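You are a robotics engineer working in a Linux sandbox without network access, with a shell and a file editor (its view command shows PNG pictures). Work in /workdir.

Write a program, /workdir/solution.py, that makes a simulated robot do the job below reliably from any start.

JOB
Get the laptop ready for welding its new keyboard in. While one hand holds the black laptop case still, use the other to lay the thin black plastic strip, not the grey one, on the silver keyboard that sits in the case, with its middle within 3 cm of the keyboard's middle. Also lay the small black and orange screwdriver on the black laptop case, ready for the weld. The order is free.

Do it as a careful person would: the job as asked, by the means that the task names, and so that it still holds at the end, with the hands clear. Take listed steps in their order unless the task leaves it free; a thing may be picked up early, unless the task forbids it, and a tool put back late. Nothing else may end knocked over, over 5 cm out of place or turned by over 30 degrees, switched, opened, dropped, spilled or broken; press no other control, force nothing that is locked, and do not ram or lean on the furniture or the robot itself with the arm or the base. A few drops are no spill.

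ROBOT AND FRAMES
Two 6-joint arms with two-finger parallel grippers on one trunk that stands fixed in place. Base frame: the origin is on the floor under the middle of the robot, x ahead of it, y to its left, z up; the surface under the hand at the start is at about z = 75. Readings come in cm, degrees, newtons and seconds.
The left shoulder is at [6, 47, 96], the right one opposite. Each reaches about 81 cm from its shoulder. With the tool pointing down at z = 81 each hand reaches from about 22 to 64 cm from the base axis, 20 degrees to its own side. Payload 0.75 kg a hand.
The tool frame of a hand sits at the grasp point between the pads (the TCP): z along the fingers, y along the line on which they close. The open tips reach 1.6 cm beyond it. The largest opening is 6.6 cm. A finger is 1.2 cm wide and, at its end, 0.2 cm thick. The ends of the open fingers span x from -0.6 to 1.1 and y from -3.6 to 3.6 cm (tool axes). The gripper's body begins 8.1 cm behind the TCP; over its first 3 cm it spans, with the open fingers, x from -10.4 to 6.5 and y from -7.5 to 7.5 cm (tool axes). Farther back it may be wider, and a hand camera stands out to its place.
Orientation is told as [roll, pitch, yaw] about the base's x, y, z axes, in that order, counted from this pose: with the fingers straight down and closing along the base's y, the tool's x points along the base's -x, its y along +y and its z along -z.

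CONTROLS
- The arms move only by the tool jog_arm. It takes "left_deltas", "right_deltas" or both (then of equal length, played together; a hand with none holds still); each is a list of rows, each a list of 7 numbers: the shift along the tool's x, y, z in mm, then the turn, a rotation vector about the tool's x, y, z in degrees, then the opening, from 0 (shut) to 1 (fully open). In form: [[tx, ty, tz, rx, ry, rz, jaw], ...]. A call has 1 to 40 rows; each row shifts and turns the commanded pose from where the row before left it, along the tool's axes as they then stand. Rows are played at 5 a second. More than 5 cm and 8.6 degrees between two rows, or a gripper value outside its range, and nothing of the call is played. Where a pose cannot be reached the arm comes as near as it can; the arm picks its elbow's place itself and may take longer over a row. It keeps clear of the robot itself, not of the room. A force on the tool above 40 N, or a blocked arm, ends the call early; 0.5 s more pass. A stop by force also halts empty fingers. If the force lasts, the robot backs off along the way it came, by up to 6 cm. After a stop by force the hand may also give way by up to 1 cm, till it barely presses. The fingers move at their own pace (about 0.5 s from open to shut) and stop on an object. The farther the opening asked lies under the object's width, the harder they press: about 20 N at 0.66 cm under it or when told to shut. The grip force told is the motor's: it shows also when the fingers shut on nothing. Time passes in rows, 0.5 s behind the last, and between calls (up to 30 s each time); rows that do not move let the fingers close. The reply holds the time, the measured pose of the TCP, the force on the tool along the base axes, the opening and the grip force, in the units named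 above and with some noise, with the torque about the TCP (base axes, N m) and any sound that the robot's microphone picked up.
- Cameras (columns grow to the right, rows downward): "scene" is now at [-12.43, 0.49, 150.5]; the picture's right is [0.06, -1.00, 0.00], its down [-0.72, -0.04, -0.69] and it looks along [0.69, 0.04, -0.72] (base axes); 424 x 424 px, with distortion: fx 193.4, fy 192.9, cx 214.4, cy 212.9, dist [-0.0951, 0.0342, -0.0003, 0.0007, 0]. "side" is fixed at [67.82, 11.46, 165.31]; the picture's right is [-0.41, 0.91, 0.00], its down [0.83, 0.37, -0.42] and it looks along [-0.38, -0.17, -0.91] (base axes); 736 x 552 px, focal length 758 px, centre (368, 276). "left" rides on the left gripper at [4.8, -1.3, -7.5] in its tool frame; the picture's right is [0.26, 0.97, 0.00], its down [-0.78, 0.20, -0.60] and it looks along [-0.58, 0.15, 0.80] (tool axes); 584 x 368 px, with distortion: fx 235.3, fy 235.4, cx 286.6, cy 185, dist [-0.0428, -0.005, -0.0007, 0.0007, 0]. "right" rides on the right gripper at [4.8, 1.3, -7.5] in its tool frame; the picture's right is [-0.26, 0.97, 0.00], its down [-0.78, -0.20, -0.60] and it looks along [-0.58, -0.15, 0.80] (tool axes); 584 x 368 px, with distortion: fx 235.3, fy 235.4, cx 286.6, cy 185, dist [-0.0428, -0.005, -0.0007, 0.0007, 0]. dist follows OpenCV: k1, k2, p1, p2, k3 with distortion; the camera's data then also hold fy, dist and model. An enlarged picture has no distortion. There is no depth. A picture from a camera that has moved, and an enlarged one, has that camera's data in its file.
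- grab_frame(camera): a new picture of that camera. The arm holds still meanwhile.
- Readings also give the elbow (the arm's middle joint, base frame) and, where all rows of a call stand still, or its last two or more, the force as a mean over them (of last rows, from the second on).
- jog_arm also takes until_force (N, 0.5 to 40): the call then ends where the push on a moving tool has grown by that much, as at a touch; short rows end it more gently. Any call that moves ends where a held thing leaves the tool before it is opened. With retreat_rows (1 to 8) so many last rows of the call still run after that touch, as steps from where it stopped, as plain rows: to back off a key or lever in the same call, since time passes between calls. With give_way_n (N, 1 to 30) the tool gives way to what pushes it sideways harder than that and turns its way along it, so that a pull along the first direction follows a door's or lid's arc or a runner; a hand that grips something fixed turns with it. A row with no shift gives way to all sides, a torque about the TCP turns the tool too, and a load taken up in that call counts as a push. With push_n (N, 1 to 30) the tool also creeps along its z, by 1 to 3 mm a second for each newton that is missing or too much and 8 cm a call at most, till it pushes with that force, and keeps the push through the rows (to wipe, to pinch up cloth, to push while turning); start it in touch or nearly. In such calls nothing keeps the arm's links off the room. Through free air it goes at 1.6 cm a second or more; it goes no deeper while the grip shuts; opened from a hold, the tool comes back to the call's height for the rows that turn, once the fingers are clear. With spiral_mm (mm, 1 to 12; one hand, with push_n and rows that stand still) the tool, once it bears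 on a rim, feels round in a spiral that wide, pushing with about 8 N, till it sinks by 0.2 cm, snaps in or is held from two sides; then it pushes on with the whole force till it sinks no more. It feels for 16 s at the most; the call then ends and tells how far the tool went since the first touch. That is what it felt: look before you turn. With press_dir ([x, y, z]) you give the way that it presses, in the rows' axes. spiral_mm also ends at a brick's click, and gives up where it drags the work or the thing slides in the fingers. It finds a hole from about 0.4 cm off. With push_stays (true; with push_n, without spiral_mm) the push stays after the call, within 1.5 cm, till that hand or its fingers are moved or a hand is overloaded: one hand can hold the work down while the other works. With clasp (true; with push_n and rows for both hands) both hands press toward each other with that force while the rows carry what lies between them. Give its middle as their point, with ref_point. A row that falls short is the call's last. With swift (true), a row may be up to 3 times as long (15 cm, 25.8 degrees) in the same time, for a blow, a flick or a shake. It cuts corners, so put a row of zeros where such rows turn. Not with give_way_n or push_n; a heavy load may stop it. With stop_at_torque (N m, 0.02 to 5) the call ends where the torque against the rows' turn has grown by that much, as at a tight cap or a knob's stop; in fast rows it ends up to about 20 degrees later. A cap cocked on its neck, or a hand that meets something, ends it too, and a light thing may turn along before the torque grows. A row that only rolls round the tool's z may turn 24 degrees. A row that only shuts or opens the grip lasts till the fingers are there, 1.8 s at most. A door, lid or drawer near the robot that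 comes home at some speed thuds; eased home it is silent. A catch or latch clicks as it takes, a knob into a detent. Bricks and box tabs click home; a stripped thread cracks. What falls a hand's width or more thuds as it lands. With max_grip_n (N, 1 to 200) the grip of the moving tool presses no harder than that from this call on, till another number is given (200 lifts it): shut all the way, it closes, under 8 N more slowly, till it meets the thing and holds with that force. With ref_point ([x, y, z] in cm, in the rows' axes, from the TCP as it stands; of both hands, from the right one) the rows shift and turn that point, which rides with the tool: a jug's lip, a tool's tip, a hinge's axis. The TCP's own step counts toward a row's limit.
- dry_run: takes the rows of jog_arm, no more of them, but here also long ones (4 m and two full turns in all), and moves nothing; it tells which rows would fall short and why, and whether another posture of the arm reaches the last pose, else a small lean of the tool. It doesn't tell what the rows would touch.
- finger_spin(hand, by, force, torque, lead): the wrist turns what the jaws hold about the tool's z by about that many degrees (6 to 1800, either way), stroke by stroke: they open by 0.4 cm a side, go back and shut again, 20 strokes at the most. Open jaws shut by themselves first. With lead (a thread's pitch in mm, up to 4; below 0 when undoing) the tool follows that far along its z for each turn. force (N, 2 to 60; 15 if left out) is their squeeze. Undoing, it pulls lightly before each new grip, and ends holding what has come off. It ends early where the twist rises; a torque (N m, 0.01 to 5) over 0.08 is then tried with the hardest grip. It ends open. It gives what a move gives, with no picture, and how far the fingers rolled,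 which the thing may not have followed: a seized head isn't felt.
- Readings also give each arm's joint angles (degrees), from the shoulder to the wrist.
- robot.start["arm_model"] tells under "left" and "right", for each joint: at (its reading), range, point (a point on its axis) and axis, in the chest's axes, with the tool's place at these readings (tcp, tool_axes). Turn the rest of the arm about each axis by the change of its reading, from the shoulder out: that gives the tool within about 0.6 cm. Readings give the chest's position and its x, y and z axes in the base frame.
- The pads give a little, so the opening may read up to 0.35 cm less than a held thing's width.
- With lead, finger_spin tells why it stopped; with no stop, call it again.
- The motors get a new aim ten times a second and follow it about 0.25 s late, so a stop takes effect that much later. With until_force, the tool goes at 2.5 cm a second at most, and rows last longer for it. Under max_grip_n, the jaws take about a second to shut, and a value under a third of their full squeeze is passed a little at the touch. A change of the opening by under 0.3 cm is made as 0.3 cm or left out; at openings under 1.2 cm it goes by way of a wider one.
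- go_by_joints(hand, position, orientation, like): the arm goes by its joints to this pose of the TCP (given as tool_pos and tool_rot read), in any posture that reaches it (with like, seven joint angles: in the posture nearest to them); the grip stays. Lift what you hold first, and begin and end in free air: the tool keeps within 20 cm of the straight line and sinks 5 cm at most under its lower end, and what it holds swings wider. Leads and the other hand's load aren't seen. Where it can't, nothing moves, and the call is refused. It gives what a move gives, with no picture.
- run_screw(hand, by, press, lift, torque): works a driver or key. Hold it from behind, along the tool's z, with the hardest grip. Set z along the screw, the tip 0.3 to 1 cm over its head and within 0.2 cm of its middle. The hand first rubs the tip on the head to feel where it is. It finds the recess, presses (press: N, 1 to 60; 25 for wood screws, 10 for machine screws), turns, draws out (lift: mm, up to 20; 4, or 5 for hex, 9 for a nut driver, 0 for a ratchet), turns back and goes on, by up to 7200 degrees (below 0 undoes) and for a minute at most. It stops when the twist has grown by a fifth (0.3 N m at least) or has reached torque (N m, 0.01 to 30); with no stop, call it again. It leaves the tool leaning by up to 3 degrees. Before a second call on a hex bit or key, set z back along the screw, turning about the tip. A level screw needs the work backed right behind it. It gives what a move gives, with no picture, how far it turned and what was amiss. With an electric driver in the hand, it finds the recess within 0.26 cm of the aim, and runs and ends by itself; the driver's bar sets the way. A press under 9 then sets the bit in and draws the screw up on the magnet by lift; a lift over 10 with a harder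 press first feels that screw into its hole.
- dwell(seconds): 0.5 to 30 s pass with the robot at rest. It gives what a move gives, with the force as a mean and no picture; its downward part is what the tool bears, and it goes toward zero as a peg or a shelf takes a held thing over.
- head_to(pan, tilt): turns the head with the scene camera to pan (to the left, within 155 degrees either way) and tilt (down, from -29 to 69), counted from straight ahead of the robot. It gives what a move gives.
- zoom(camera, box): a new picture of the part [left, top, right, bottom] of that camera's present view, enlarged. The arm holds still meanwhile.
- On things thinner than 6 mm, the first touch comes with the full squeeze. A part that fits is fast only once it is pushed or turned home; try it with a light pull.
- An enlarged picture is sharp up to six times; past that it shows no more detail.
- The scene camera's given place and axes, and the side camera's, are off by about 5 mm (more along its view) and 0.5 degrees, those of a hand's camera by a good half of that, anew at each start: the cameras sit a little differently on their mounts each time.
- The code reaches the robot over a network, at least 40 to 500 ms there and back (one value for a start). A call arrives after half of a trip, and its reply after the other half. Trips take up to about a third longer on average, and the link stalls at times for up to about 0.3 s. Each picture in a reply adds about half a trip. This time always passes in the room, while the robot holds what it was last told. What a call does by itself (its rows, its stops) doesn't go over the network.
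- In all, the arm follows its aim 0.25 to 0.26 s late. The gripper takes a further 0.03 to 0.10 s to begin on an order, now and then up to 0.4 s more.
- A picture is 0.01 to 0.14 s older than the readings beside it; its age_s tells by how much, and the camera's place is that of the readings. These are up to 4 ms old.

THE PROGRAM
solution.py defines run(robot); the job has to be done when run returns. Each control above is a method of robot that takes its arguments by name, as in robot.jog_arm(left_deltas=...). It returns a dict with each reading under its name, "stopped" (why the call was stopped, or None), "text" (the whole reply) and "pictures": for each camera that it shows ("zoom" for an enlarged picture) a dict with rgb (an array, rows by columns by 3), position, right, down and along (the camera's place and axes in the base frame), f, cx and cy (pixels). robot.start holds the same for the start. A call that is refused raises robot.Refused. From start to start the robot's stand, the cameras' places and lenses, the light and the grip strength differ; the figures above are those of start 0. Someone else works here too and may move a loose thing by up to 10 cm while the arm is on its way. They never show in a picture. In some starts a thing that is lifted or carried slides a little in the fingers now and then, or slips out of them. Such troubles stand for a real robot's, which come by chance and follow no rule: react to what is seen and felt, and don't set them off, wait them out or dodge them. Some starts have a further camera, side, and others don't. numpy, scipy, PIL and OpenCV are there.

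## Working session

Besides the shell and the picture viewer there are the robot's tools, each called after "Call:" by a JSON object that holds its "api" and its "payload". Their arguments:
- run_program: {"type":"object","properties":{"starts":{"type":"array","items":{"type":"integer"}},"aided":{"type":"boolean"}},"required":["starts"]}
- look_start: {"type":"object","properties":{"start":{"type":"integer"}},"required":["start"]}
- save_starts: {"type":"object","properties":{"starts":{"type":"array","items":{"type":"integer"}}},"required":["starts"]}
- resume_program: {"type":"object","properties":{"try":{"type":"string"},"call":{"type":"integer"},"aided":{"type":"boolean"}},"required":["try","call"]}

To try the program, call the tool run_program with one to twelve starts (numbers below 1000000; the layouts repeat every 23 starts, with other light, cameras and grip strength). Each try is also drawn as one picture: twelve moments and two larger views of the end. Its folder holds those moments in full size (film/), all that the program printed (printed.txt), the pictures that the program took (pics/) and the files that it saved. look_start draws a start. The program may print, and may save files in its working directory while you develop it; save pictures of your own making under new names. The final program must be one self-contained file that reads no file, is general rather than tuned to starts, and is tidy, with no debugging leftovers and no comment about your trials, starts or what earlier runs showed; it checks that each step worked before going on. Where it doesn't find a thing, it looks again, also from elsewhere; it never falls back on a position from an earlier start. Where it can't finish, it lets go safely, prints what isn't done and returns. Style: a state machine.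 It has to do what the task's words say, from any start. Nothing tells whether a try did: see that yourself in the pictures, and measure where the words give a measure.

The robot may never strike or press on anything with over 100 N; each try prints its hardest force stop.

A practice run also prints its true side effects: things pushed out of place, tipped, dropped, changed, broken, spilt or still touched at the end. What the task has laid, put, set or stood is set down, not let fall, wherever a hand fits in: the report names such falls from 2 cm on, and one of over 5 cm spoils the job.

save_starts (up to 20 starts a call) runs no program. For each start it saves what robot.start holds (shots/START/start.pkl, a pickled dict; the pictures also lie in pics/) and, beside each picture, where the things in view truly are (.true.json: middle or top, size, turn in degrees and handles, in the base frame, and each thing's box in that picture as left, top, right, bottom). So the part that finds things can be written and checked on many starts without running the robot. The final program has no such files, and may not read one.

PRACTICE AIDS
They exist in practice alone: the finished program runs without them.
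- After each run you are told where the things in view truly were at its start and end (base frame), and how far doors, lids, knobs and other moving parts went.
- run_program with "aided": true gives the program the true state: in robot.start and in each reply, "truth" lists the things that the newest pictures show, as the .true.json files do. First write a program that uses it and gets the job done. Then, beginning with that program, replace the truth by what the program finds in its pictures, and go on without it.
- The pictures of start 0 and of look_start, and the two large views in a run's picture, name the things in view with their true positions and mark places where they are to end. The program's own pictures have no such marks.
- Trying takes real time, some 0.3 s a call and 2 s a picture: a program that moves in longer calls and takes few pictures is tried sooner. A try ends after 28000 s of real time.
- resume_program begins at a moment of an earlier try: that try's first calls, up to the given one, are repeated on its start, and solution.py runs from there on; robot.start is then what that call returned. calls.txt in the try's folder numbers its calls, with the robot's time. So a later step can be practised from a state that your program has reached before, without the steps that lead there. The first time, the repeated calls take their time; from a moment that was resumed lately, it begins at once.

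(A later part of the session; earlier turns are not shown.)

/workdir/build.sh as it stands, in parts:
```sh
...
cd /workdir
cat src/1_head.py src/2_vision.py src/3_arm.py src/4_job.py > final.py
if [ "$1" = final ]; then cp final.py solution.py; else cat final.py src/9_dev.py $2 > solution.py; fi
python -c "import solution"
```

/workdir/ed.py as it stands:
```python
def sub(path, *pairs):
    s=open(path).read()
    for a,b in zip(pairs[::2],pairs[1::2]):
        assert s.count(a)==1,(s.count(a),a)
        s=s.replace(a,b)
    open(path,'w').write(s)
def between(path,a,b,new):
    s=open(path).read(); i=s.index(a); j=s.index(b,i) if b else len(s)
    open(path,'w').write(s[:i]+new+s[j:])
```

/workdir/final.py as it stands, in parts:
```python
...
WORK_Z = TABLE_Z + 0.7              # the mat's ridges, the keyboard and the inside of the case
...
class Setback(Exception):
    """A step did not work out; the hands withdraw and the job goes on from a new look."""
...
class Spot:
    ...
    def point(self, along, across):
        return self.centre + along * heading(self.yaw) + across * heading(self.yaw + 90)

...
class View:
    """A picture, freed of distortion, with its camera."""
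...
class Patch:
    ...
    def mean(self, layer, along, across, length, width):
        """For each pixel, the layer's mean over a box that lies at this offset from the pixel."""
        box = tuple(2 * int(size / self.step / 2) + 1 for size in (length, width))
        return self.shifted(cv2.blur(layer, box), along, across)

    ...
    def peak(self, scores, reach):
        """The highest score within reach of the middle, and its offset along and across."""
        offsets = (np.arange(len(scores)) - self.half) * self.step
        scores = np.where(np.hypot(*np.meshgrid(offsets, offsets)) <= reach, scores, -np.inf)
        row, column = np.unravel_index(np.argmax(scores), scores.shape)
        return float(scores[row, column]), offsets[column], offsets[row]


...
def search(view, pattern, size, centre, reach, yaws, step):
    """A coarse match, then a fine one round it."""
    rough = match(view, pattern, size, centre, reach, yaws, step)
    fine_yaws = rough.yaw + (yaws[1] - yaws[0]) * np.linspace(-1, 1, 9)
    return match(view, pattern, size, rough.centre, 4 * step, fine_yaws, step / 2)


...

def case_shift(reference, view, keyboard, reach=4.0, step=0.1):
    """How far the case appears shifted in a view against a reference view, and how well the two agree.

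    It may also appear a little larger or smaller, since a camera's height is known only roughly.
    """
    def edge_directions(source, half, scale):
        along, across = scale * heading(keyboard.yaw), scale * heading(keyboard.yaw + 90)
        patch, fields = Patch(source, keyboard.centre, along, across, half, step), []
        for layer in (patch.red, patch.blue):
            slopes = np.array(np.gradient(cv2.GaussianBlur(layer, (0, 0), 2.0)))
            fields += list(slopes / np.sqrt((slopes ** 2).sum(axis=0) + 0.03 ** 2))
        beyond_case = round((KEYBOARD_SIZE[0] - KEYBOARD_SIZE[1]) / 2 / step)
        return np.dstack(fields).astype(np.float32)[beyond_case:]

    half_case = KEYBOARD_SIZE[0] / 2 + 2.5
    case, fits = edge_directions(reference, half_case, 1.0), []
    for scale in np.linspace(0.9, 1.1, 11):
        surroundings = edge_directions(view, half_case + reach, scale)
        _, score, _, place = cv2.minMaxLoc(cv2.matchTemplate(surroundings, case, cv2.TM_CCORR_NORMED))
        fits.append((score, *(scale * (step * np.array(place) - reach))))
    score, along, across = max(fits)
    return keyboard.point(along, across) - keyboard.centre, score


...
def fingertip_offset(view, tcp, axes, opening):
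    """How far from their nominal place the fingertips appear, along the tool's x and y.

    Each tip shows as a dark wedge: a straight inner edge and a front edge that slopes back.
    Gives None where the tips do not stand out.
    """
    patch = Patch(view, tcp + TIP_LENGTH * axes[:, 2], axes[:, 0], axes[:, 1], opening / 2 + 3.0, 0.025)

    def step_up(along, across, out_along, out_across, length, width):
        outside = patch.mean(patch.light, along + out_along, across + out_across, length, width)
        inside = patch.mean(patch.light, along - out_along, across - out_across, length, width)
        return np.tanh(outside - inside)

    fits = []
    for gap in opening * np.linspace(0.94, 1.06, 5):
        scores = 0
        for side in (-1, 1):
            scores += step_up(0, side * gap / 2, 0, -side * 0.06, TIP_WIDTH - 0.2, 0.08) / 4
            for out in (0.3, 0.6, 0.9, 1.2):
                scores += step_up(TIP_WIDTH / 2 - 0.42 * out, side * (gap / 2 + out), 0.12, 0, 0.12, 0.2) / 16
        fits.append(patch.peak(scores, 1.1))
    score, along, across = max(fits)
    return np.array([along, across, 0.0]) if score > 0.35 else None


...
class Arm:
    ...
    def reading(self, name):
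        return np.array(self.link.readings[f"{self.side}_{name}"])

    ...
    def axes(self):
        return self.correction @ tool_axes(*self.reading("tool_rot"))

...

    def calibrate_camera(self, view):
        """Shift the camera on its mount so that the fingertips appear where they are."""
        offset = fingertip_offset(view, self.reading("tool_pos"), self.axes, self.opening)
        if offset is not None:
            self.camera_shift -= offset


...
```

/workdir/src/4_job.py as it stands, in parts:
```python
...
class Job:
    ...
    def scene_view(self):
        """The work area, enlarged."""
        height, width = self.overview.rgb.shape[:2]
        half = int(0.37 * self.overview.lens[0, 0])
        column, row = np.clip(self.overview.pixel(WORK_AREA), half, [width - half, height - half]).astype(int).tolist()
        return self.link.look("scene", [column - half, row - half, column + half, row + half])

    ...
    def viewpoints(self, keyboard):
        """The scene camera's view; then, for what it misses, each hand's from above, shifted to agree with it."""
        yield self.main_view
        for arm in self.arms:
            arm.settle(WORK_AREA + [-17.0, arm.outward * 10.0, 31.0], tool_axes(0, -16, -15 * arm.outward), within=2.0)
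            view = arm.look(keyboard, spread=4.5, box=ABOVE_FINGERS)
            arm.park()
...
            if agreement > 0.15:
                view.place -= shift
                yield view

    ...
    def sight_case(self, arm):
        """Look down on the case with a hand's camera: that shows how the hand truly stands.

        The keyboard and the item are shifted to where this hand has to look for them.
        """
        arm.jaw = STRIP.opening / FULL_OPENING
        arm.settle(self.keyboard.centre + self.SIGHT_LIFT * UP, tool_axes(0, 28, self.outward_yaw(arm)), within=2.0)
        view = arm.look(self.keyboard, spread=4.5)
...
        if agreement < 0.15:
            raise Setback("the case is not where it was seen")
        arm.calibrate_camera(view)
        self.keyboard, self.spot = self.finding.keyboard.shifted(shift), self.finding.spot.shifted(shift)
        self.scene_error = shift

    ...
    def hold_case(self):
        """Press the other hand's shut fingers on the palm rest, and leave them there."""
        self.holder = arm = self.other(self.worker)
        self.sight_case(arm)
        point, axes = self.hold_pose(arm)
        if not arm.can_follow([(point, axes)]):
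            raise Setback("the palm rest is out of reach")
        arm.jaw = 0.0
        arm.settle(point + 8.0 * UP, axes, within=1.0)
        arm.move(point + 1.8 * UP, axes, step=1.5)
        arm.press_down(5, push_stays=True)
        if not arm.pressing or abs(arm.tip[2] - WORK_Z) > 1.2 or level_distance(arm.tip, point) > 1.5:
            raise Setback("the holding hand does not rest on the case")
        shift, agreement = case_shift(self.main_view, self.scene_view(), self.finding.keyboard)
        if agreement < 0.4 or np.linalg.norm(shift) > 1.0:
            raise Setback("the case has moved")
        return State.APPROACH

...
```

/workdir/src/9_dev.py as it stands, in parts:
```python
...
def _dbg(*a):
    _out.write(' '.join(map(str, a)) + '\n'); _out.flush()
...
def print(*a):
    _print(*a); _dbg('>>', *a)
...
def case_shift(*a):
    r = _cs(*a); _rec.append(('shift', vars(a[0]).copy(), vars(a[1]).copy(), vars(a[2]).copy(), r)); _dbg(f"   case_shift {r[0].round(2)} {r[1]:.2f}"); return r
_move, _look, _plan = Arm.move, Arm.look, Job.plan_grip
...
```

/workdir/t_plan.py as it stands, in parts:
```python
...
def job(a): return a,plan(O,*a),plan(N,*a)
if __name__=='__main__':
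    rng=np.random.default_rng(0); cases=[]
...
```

View /workdir/v/a.png

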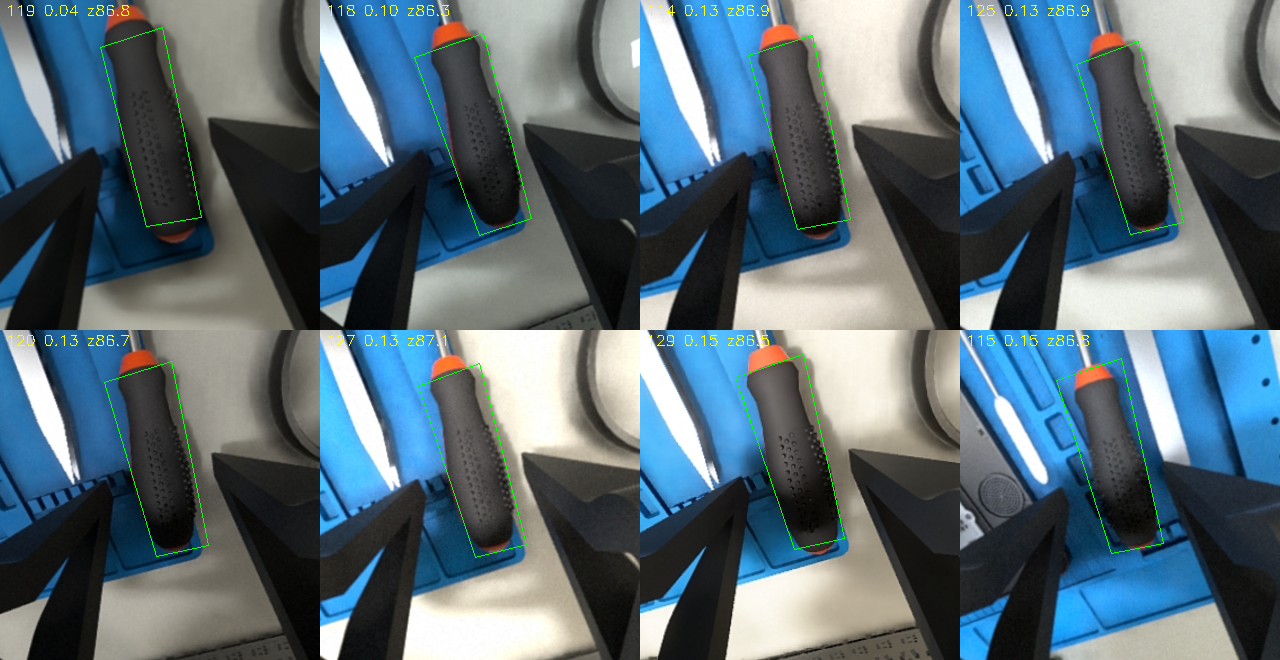

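```bash
cd /workdir && cat > t_dist.py <<'EOF'
import pickle,glob,sys,numpy as np,cv2,copy
import final as F
from multiprocessing import Pool
cv2.setNumThreads(1)
def mk(cls,d):
    o=cls.__new__(cls); o.__dict__.update(copy.deepcopy(d)); return o
import inspect
src=inspect.getsource(F.case_shift).replace("fits.append((score, *(scale * (step * np.array(place) - reach))))","fits.append((score, scale))").replace("score, along, across = max(fits)","return max(fits)[1]").replace("np.linspace(0.9, 1.1, 11)","np.linspace(0.88, 1.12, 25)")
ns=dict(vars(F)); exec(src,ns); scale_of=ns['case_shift']
def job(f):
    out=[];pred=None;n=0
    for e in pickle.load(open(f,'rb')):
        if e[0]=='shift' and e[2]['place'][2]<100:
            v=mk(F.View,e[2]); sc=scale_of(mk(F.View,e[1]),v,mk(F.Spot,e[3])); pred=(v.place[2]-75.7)*(1-1/sc)/-v.axes[2,2]; n=0
        elif e[0]=='search' and e[1]['place'][2]<88.5 and n==0:
            n+=1; sp=mk(F.Spot,e[4]); S=[]
            ds=np.r_[np.arange(-1.8,1.9,0.3),pred]
            for d in ds:
                v=mk(F.View,e[1]); v.place=v.place+d*v.axes[:,2]
                S.append(F.search(v,getattr(F,e[2]),13,sp.centre,1.5,sp.yaw+np.array([-3,0,3]),0.06).score)
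            out.append((f.split('/')[1],e[2][:6],pred,ds[np.argmax(S[:-1])],S[6],S[-1],max(S)))
    return out
if __name__=='__main__':
    with Pool() as P: R=sum(P.map(job,sorted(glob.glob('runs/02[346]*/rec.pkl'))),[])
    for k in ('strip_','handle'):
        A=np.array([r[2:] for r in R if r[1]==k])
        print(k,len(A),'corr',np.corrcoef(A[:,0],A[:,1])[0,1].round(2),'best mean/sd',A[:,1].mean().round(2),A[:,1].std().round(2),'resid',(A[:,1]-A[:,0]).mean().round(2),(A[:,1]-A[:,0]).std().round(2))
        for c,nm in ((2,'now'),(3,'pred'),(4,'best')): print('  ',nm,np.sort(A[:,c])[:8].round(2),A[:,c].mean().round(2))
    for r in R:
        if abs(r[2])>0.6: print(r[0],r[1],np.round(r[2:],2))
EOF
time python t_dist.py
```

```text
strip_ 30 corr 0.64 best mean/sd -1.16 0.39 resid -1.33 0.32
   now [0.36 0.38 0.44 0.44 0.44 0.49 0.49 0.49] 0.52
   pred [0.34 0.37 0.44 0.45 0.46 0.47 0.47 0.47] 0.52
   best [0.37 0.41 0.46 0.51 0.51 0.53 0.54 0.54] 0.58
handle 35 corr 0.88 best mean/sd -0.56 0.65 resid -0.18 0.31
   now [0.04 0.05 0.1  0.13 0.14 0.15 0.15 0.15] 0.17
   pred [0.1  0.13 0.14 0.15 0.16 0.17 0.17 0.17] 0.19
   best [0.11 0.14 0.15 0.15 0.16 0.17 0.17 0.17] 0.2
023_start113 strip_ [ 0.78 -0.6   0.49  0.45  0.53]
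023_start115 handle [-0.62 -0.9   0.16  0.17  0.18]
023_start115 handle [-0.84 -1.5   0.15  0.17  0.18]
023_start117 handle [-1.25 -0.9   0.19  0.21  0.21]
023_start117 handle [-1.03 -1.8   0.16  0.2   0.22]
023_start118 strip_ [ 0.96 -0.6   0.5   0.46  0.55]
023_start119 handle [1.1  0.9  0.05 0.19 0.2 ]
023_start120 handle [-1.27 -0.9   0.16  0.17  0.18]
023_start120 handle [-1.26 -1.8   0.22  0.27  0.3 ]
023_start121 handle [-0.61 -0.9   0.17  0.18  0.19]
023_start122 handle [-0.79 -1.2   0.17  0.19  0.2 ]
024_start117 handle [-1.25 -0.9   0.19  0.2   0.21]
024_start117 handle [-1.27 -1.8   0.16  0.21  0.29]
024_start120 handle [-1.27 -0.9   0.17  0.17  0.19]
024_start127 handle [-0.6  -1.2   0.15  0.16  0.16]
026_start119 handle [1.07 0.9  0.04 0.17 0.18]
real	2m12.095s
user	3m52.565s
sys	0m1.342s
```

```bash
cd /workdir && python - <<'EOF'
from ed import sub
sub('t_tip.py',"L=[e for e in log if","L=[dict(e,prev=log[i-1]['r']) for i,e in enumerate(log) if","R=e['r']; v=F.View(R['pictures'][side]);","R=e['prev']; v=F.View(e['r']['pictures'][side]);")
EOF
python t_tip.py
```

```text
117 r [-1.04  0.72  0.43 -0.05  0.97  0.71  0.65  0.    1.06]
120 r [-1.04  0.72  0.35  0.18  0.98  0.72  0.58  0.22  1.08]
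115 r [-0.82  0.69  0.   -0.05  0.97  0.7   0.15 -0.02  1.04]
112 l [-0.41  0.7   0.28  0.02  0.98  0.7   0.35  0.02  1.03]
125 r [-0.4   0.6   0.2   0.35  0.98  0.6   0.28  0.38  1.01]
127 r [-0.4   0.7   0.4  -0.15  0.97  0.71  0.5  -0.15  1.  ]
122 r [-0.4   0.71  0.8   0.35  0.96  0.7   0.9   0.38  0.98]
122 l [-0.2   0.65  0.35  0.22  1.01  0.65  0.4   0.22  1.03]
124 l [-0.2   0.66  0.2  -0.45  0.98  0.66  0.22 -0.48  1.  ]
105 l [-0.2   0.72  0.35 -0.08  0.96  0.72  0.4  -0.08  0.97]
115 l [-0.2   0.67  0.32 -0.1   1.03  0.67  0.38 -0.1   1.04]
119 l [-0.2   0.71  0.28 -0.02  0.97  0.7   0.32 -0.02  0.98]
118 r [-0.2   0.67  0.45  0.05  0.94  0.67  0.5   0.05  0.96]
121 r [-0.2   0.69  0.7  -0.08  0.98  0.69  0.75 -0.05  1.  ]
113 r [0.   0.7  0.85 0.08 1.01 0.7  0.85 0.08 1.01]
116 r [ 0.    0.7   0.48 -0.22  0.98  0.7   0.48 -0.22  0.98]
124 r [ 0.    0.62  0.12 -0.2   1.01  0.62  0.12 -0.2   1.01]
129 r [0.   0.67 0.43 0.15 0.98 0.67 0.43 0.15 0.98]
112 r [0.19 0.7  0.58 0.3  1.   0.69 0.52 0.28 0.98]
114 l [ 0.2   0.71  0.65 -0.1   1.03  0.72  0.6  -0.1   1.01]
129 l [ 0.2   0.69  0.58 -0.12  0.97  0.7   0.52 -0.1   0.96]
114 r [0.2  0.72 0.1  0.15 1.01 0.72 0.08 0.12 1.  ]
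121 l [0.2  0.81 0.15 0.1  1.01 0.81 0.1  0.1  0.98]
105 r [0.2  0.65 0.55 0.15 1.   0.65 0.5  0.12 0.98]
128 r [0.2  0.66 0.6  0.02 1.01 0.66 0.55 0.02 1.  ]
127 l [0.2  0.71 0.48 0.18 1.   0.71 0.43 0.2  0.98]
123 r [ 0.39  0.64  1.05 -0.1   0.97  0.64  0.92 -0.1   0.94]
120 l [ 0.39  0.81  0.48 -0.08  1.03  0.81  0.4  -0.05  0.98]
128 l [ 0.39  0.85  0.45 -0.12  1.01  0.85  0.35 -0.12  0.97]
116 l [ 0.39  0.78  0.48 -0.2   1.    0.78  0.38 -0.2   0.96]
126 r [ 0.39  0.74  0.38  0.    0.98  0.74  0.3  -0.02  0.96]
123 l [0.39 0.73 0.35 0.02 1.08 0.73 0.28 0.02 1.03]
126 l [ 0.4   0.74  0.38 -0.05  1.01  0.73  0.28 -0.02  0.98]
117 l [0.4  0.73 0.75 0.   1.04 0.73 0.65 0.02 1.01]
125 l [ 0.59  0.72  0.62 -0.15  1.03  0.73  0.5  -0.12  0.98]
113 l [ 0.78  0.72  0.5  -0.05  1.06  0.72  0.3  -0.02  0.98]
118 l [0.96 0.77 0.73 0.1  1.06 0.78 0.48 0.12 0.97]
119 r [ 1.27  0.7   0.52 -0.1   1.06  0.72  0.22 -0.12  0.94]
[ 6.300e-02  7.080e-01  4.560e-01 -1.000e-03  1.002e+00  7.080e-01
  4.370e-01  5.000e-03  9.950e-01] [0.478 0.05  0.217 0.164 0.032 0.05  0.204 0.168 0.031]
```

```bash
cd /workdir && cat > /tmp/e6.py <<'EOF'
import sys; sys.path.insert(0,'/workdir')
from ed import sub, between
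sub('src/2_vision.py',
'''    """How far the case appears shifted in a view against a reference view, and how well the two agree.

    It may also appear a little larger or smaller, since a camera's height is known only roughly.
    """
''','''    """How the case appears in a view against a reference view: (shift, scale, how well the two agree)."""
''',
"""        fits.append((score, *(scale * (step * np.array(place) - reach))))
    score, along, across = max(fits)
    return keyboard.point(along, across) - keyboard.centre, score
""","""        fits.append((score, scale, *(step * np.array(place) - reach)))
    score, scale, along, across = max(fits)
    return scale * (keyboard.point(along, across) - keyboard.centre), scale, score
""",
"np.linspace(0.94, 1.06, 5)","np.linspace(0.91, 1.09, 7)",
"patch.peak(scores, 1.1)","patch.peak(scores, 1.3)")
between('src/3_arm.py','    def calibrate_camera(',None,'''    def calibrate_camera(self, view, scale):
        """Shift the camera on its mount, and its view with it, until things appear as they are.

        The work, now enlarged by this scale, gets its true size, and the fingertips their true place.
        """
        first_place = view.place.copy()
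        view.place += view.axes[:, 2] * (1 - 1 / scale) * (WORK_Z - view.place[2]) / view.axes[2, 2]
        view.place -= self.axes @ fingertip_offset(view, self.reading("tool_pos"), self.axes, self.opening)
        self.camera_shift += self.axes.T @ (view.place - first_place)


''')
sub('src/2_vision.py',"    Gives None where the tips do not stand out.\n","    Where the tips do not stand out, no offset is assumed.\n",
"if score > 0.35 else None","if score > 0.35 else np.zeros(3)")
sub('src/4_job.py',
"            shift, agreement = case_shift(self.main_view, view, keyboard)","            shift, _, agreement = case_shift(self.main_view, view, keyboard)",
"""        shift, agreement = case_shift(self.main_view, view, self.finding.keyboard)
        if agreement < 0.15:
            raise Setback("the case is not where it was seen")
        arm.calibrate_camera(view)
""","""        _, scale, agreement = case_shift(self.main_view, view, self.finding.keyboard)
        if agreement < 0.15:
            raise Setback("the case is not where it was seen")
        arm.calibrate_camera(view, scale)
        shift = case_shift(self.main_view, view, self.finding.keyboard)[0]
""",
"shift, agreement = case_shift(self.main_view, self.scene_view()","shift, _, agreement = case_shift(self.main_view, self.scene_view()")
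sub('src/9_dev.py','''_rec.append(('shift', vars(a[0]).copy(), vars(a[1]).copy(), vars(a[2]).copy(), r)); _dbg(f"   case_shift {r[0].round(2)} {r[1]:.2f}")''','''_rec.append(('shift', vars(a[0]).copy(), {**vars(a[1]), 'place': a[1].place.copy()}, vars(a[2]).copy(), r)); _dbg(f"   case_shift {r[0].round(2)} x{r[1]:.2f} {r[2]:.2f}")''')
EOF
python /tmp/e6.py && ./build.sh dev && awk 'length>120{print FILENAME": "FNR": "length}' final.py
```

```text
(no output)
```

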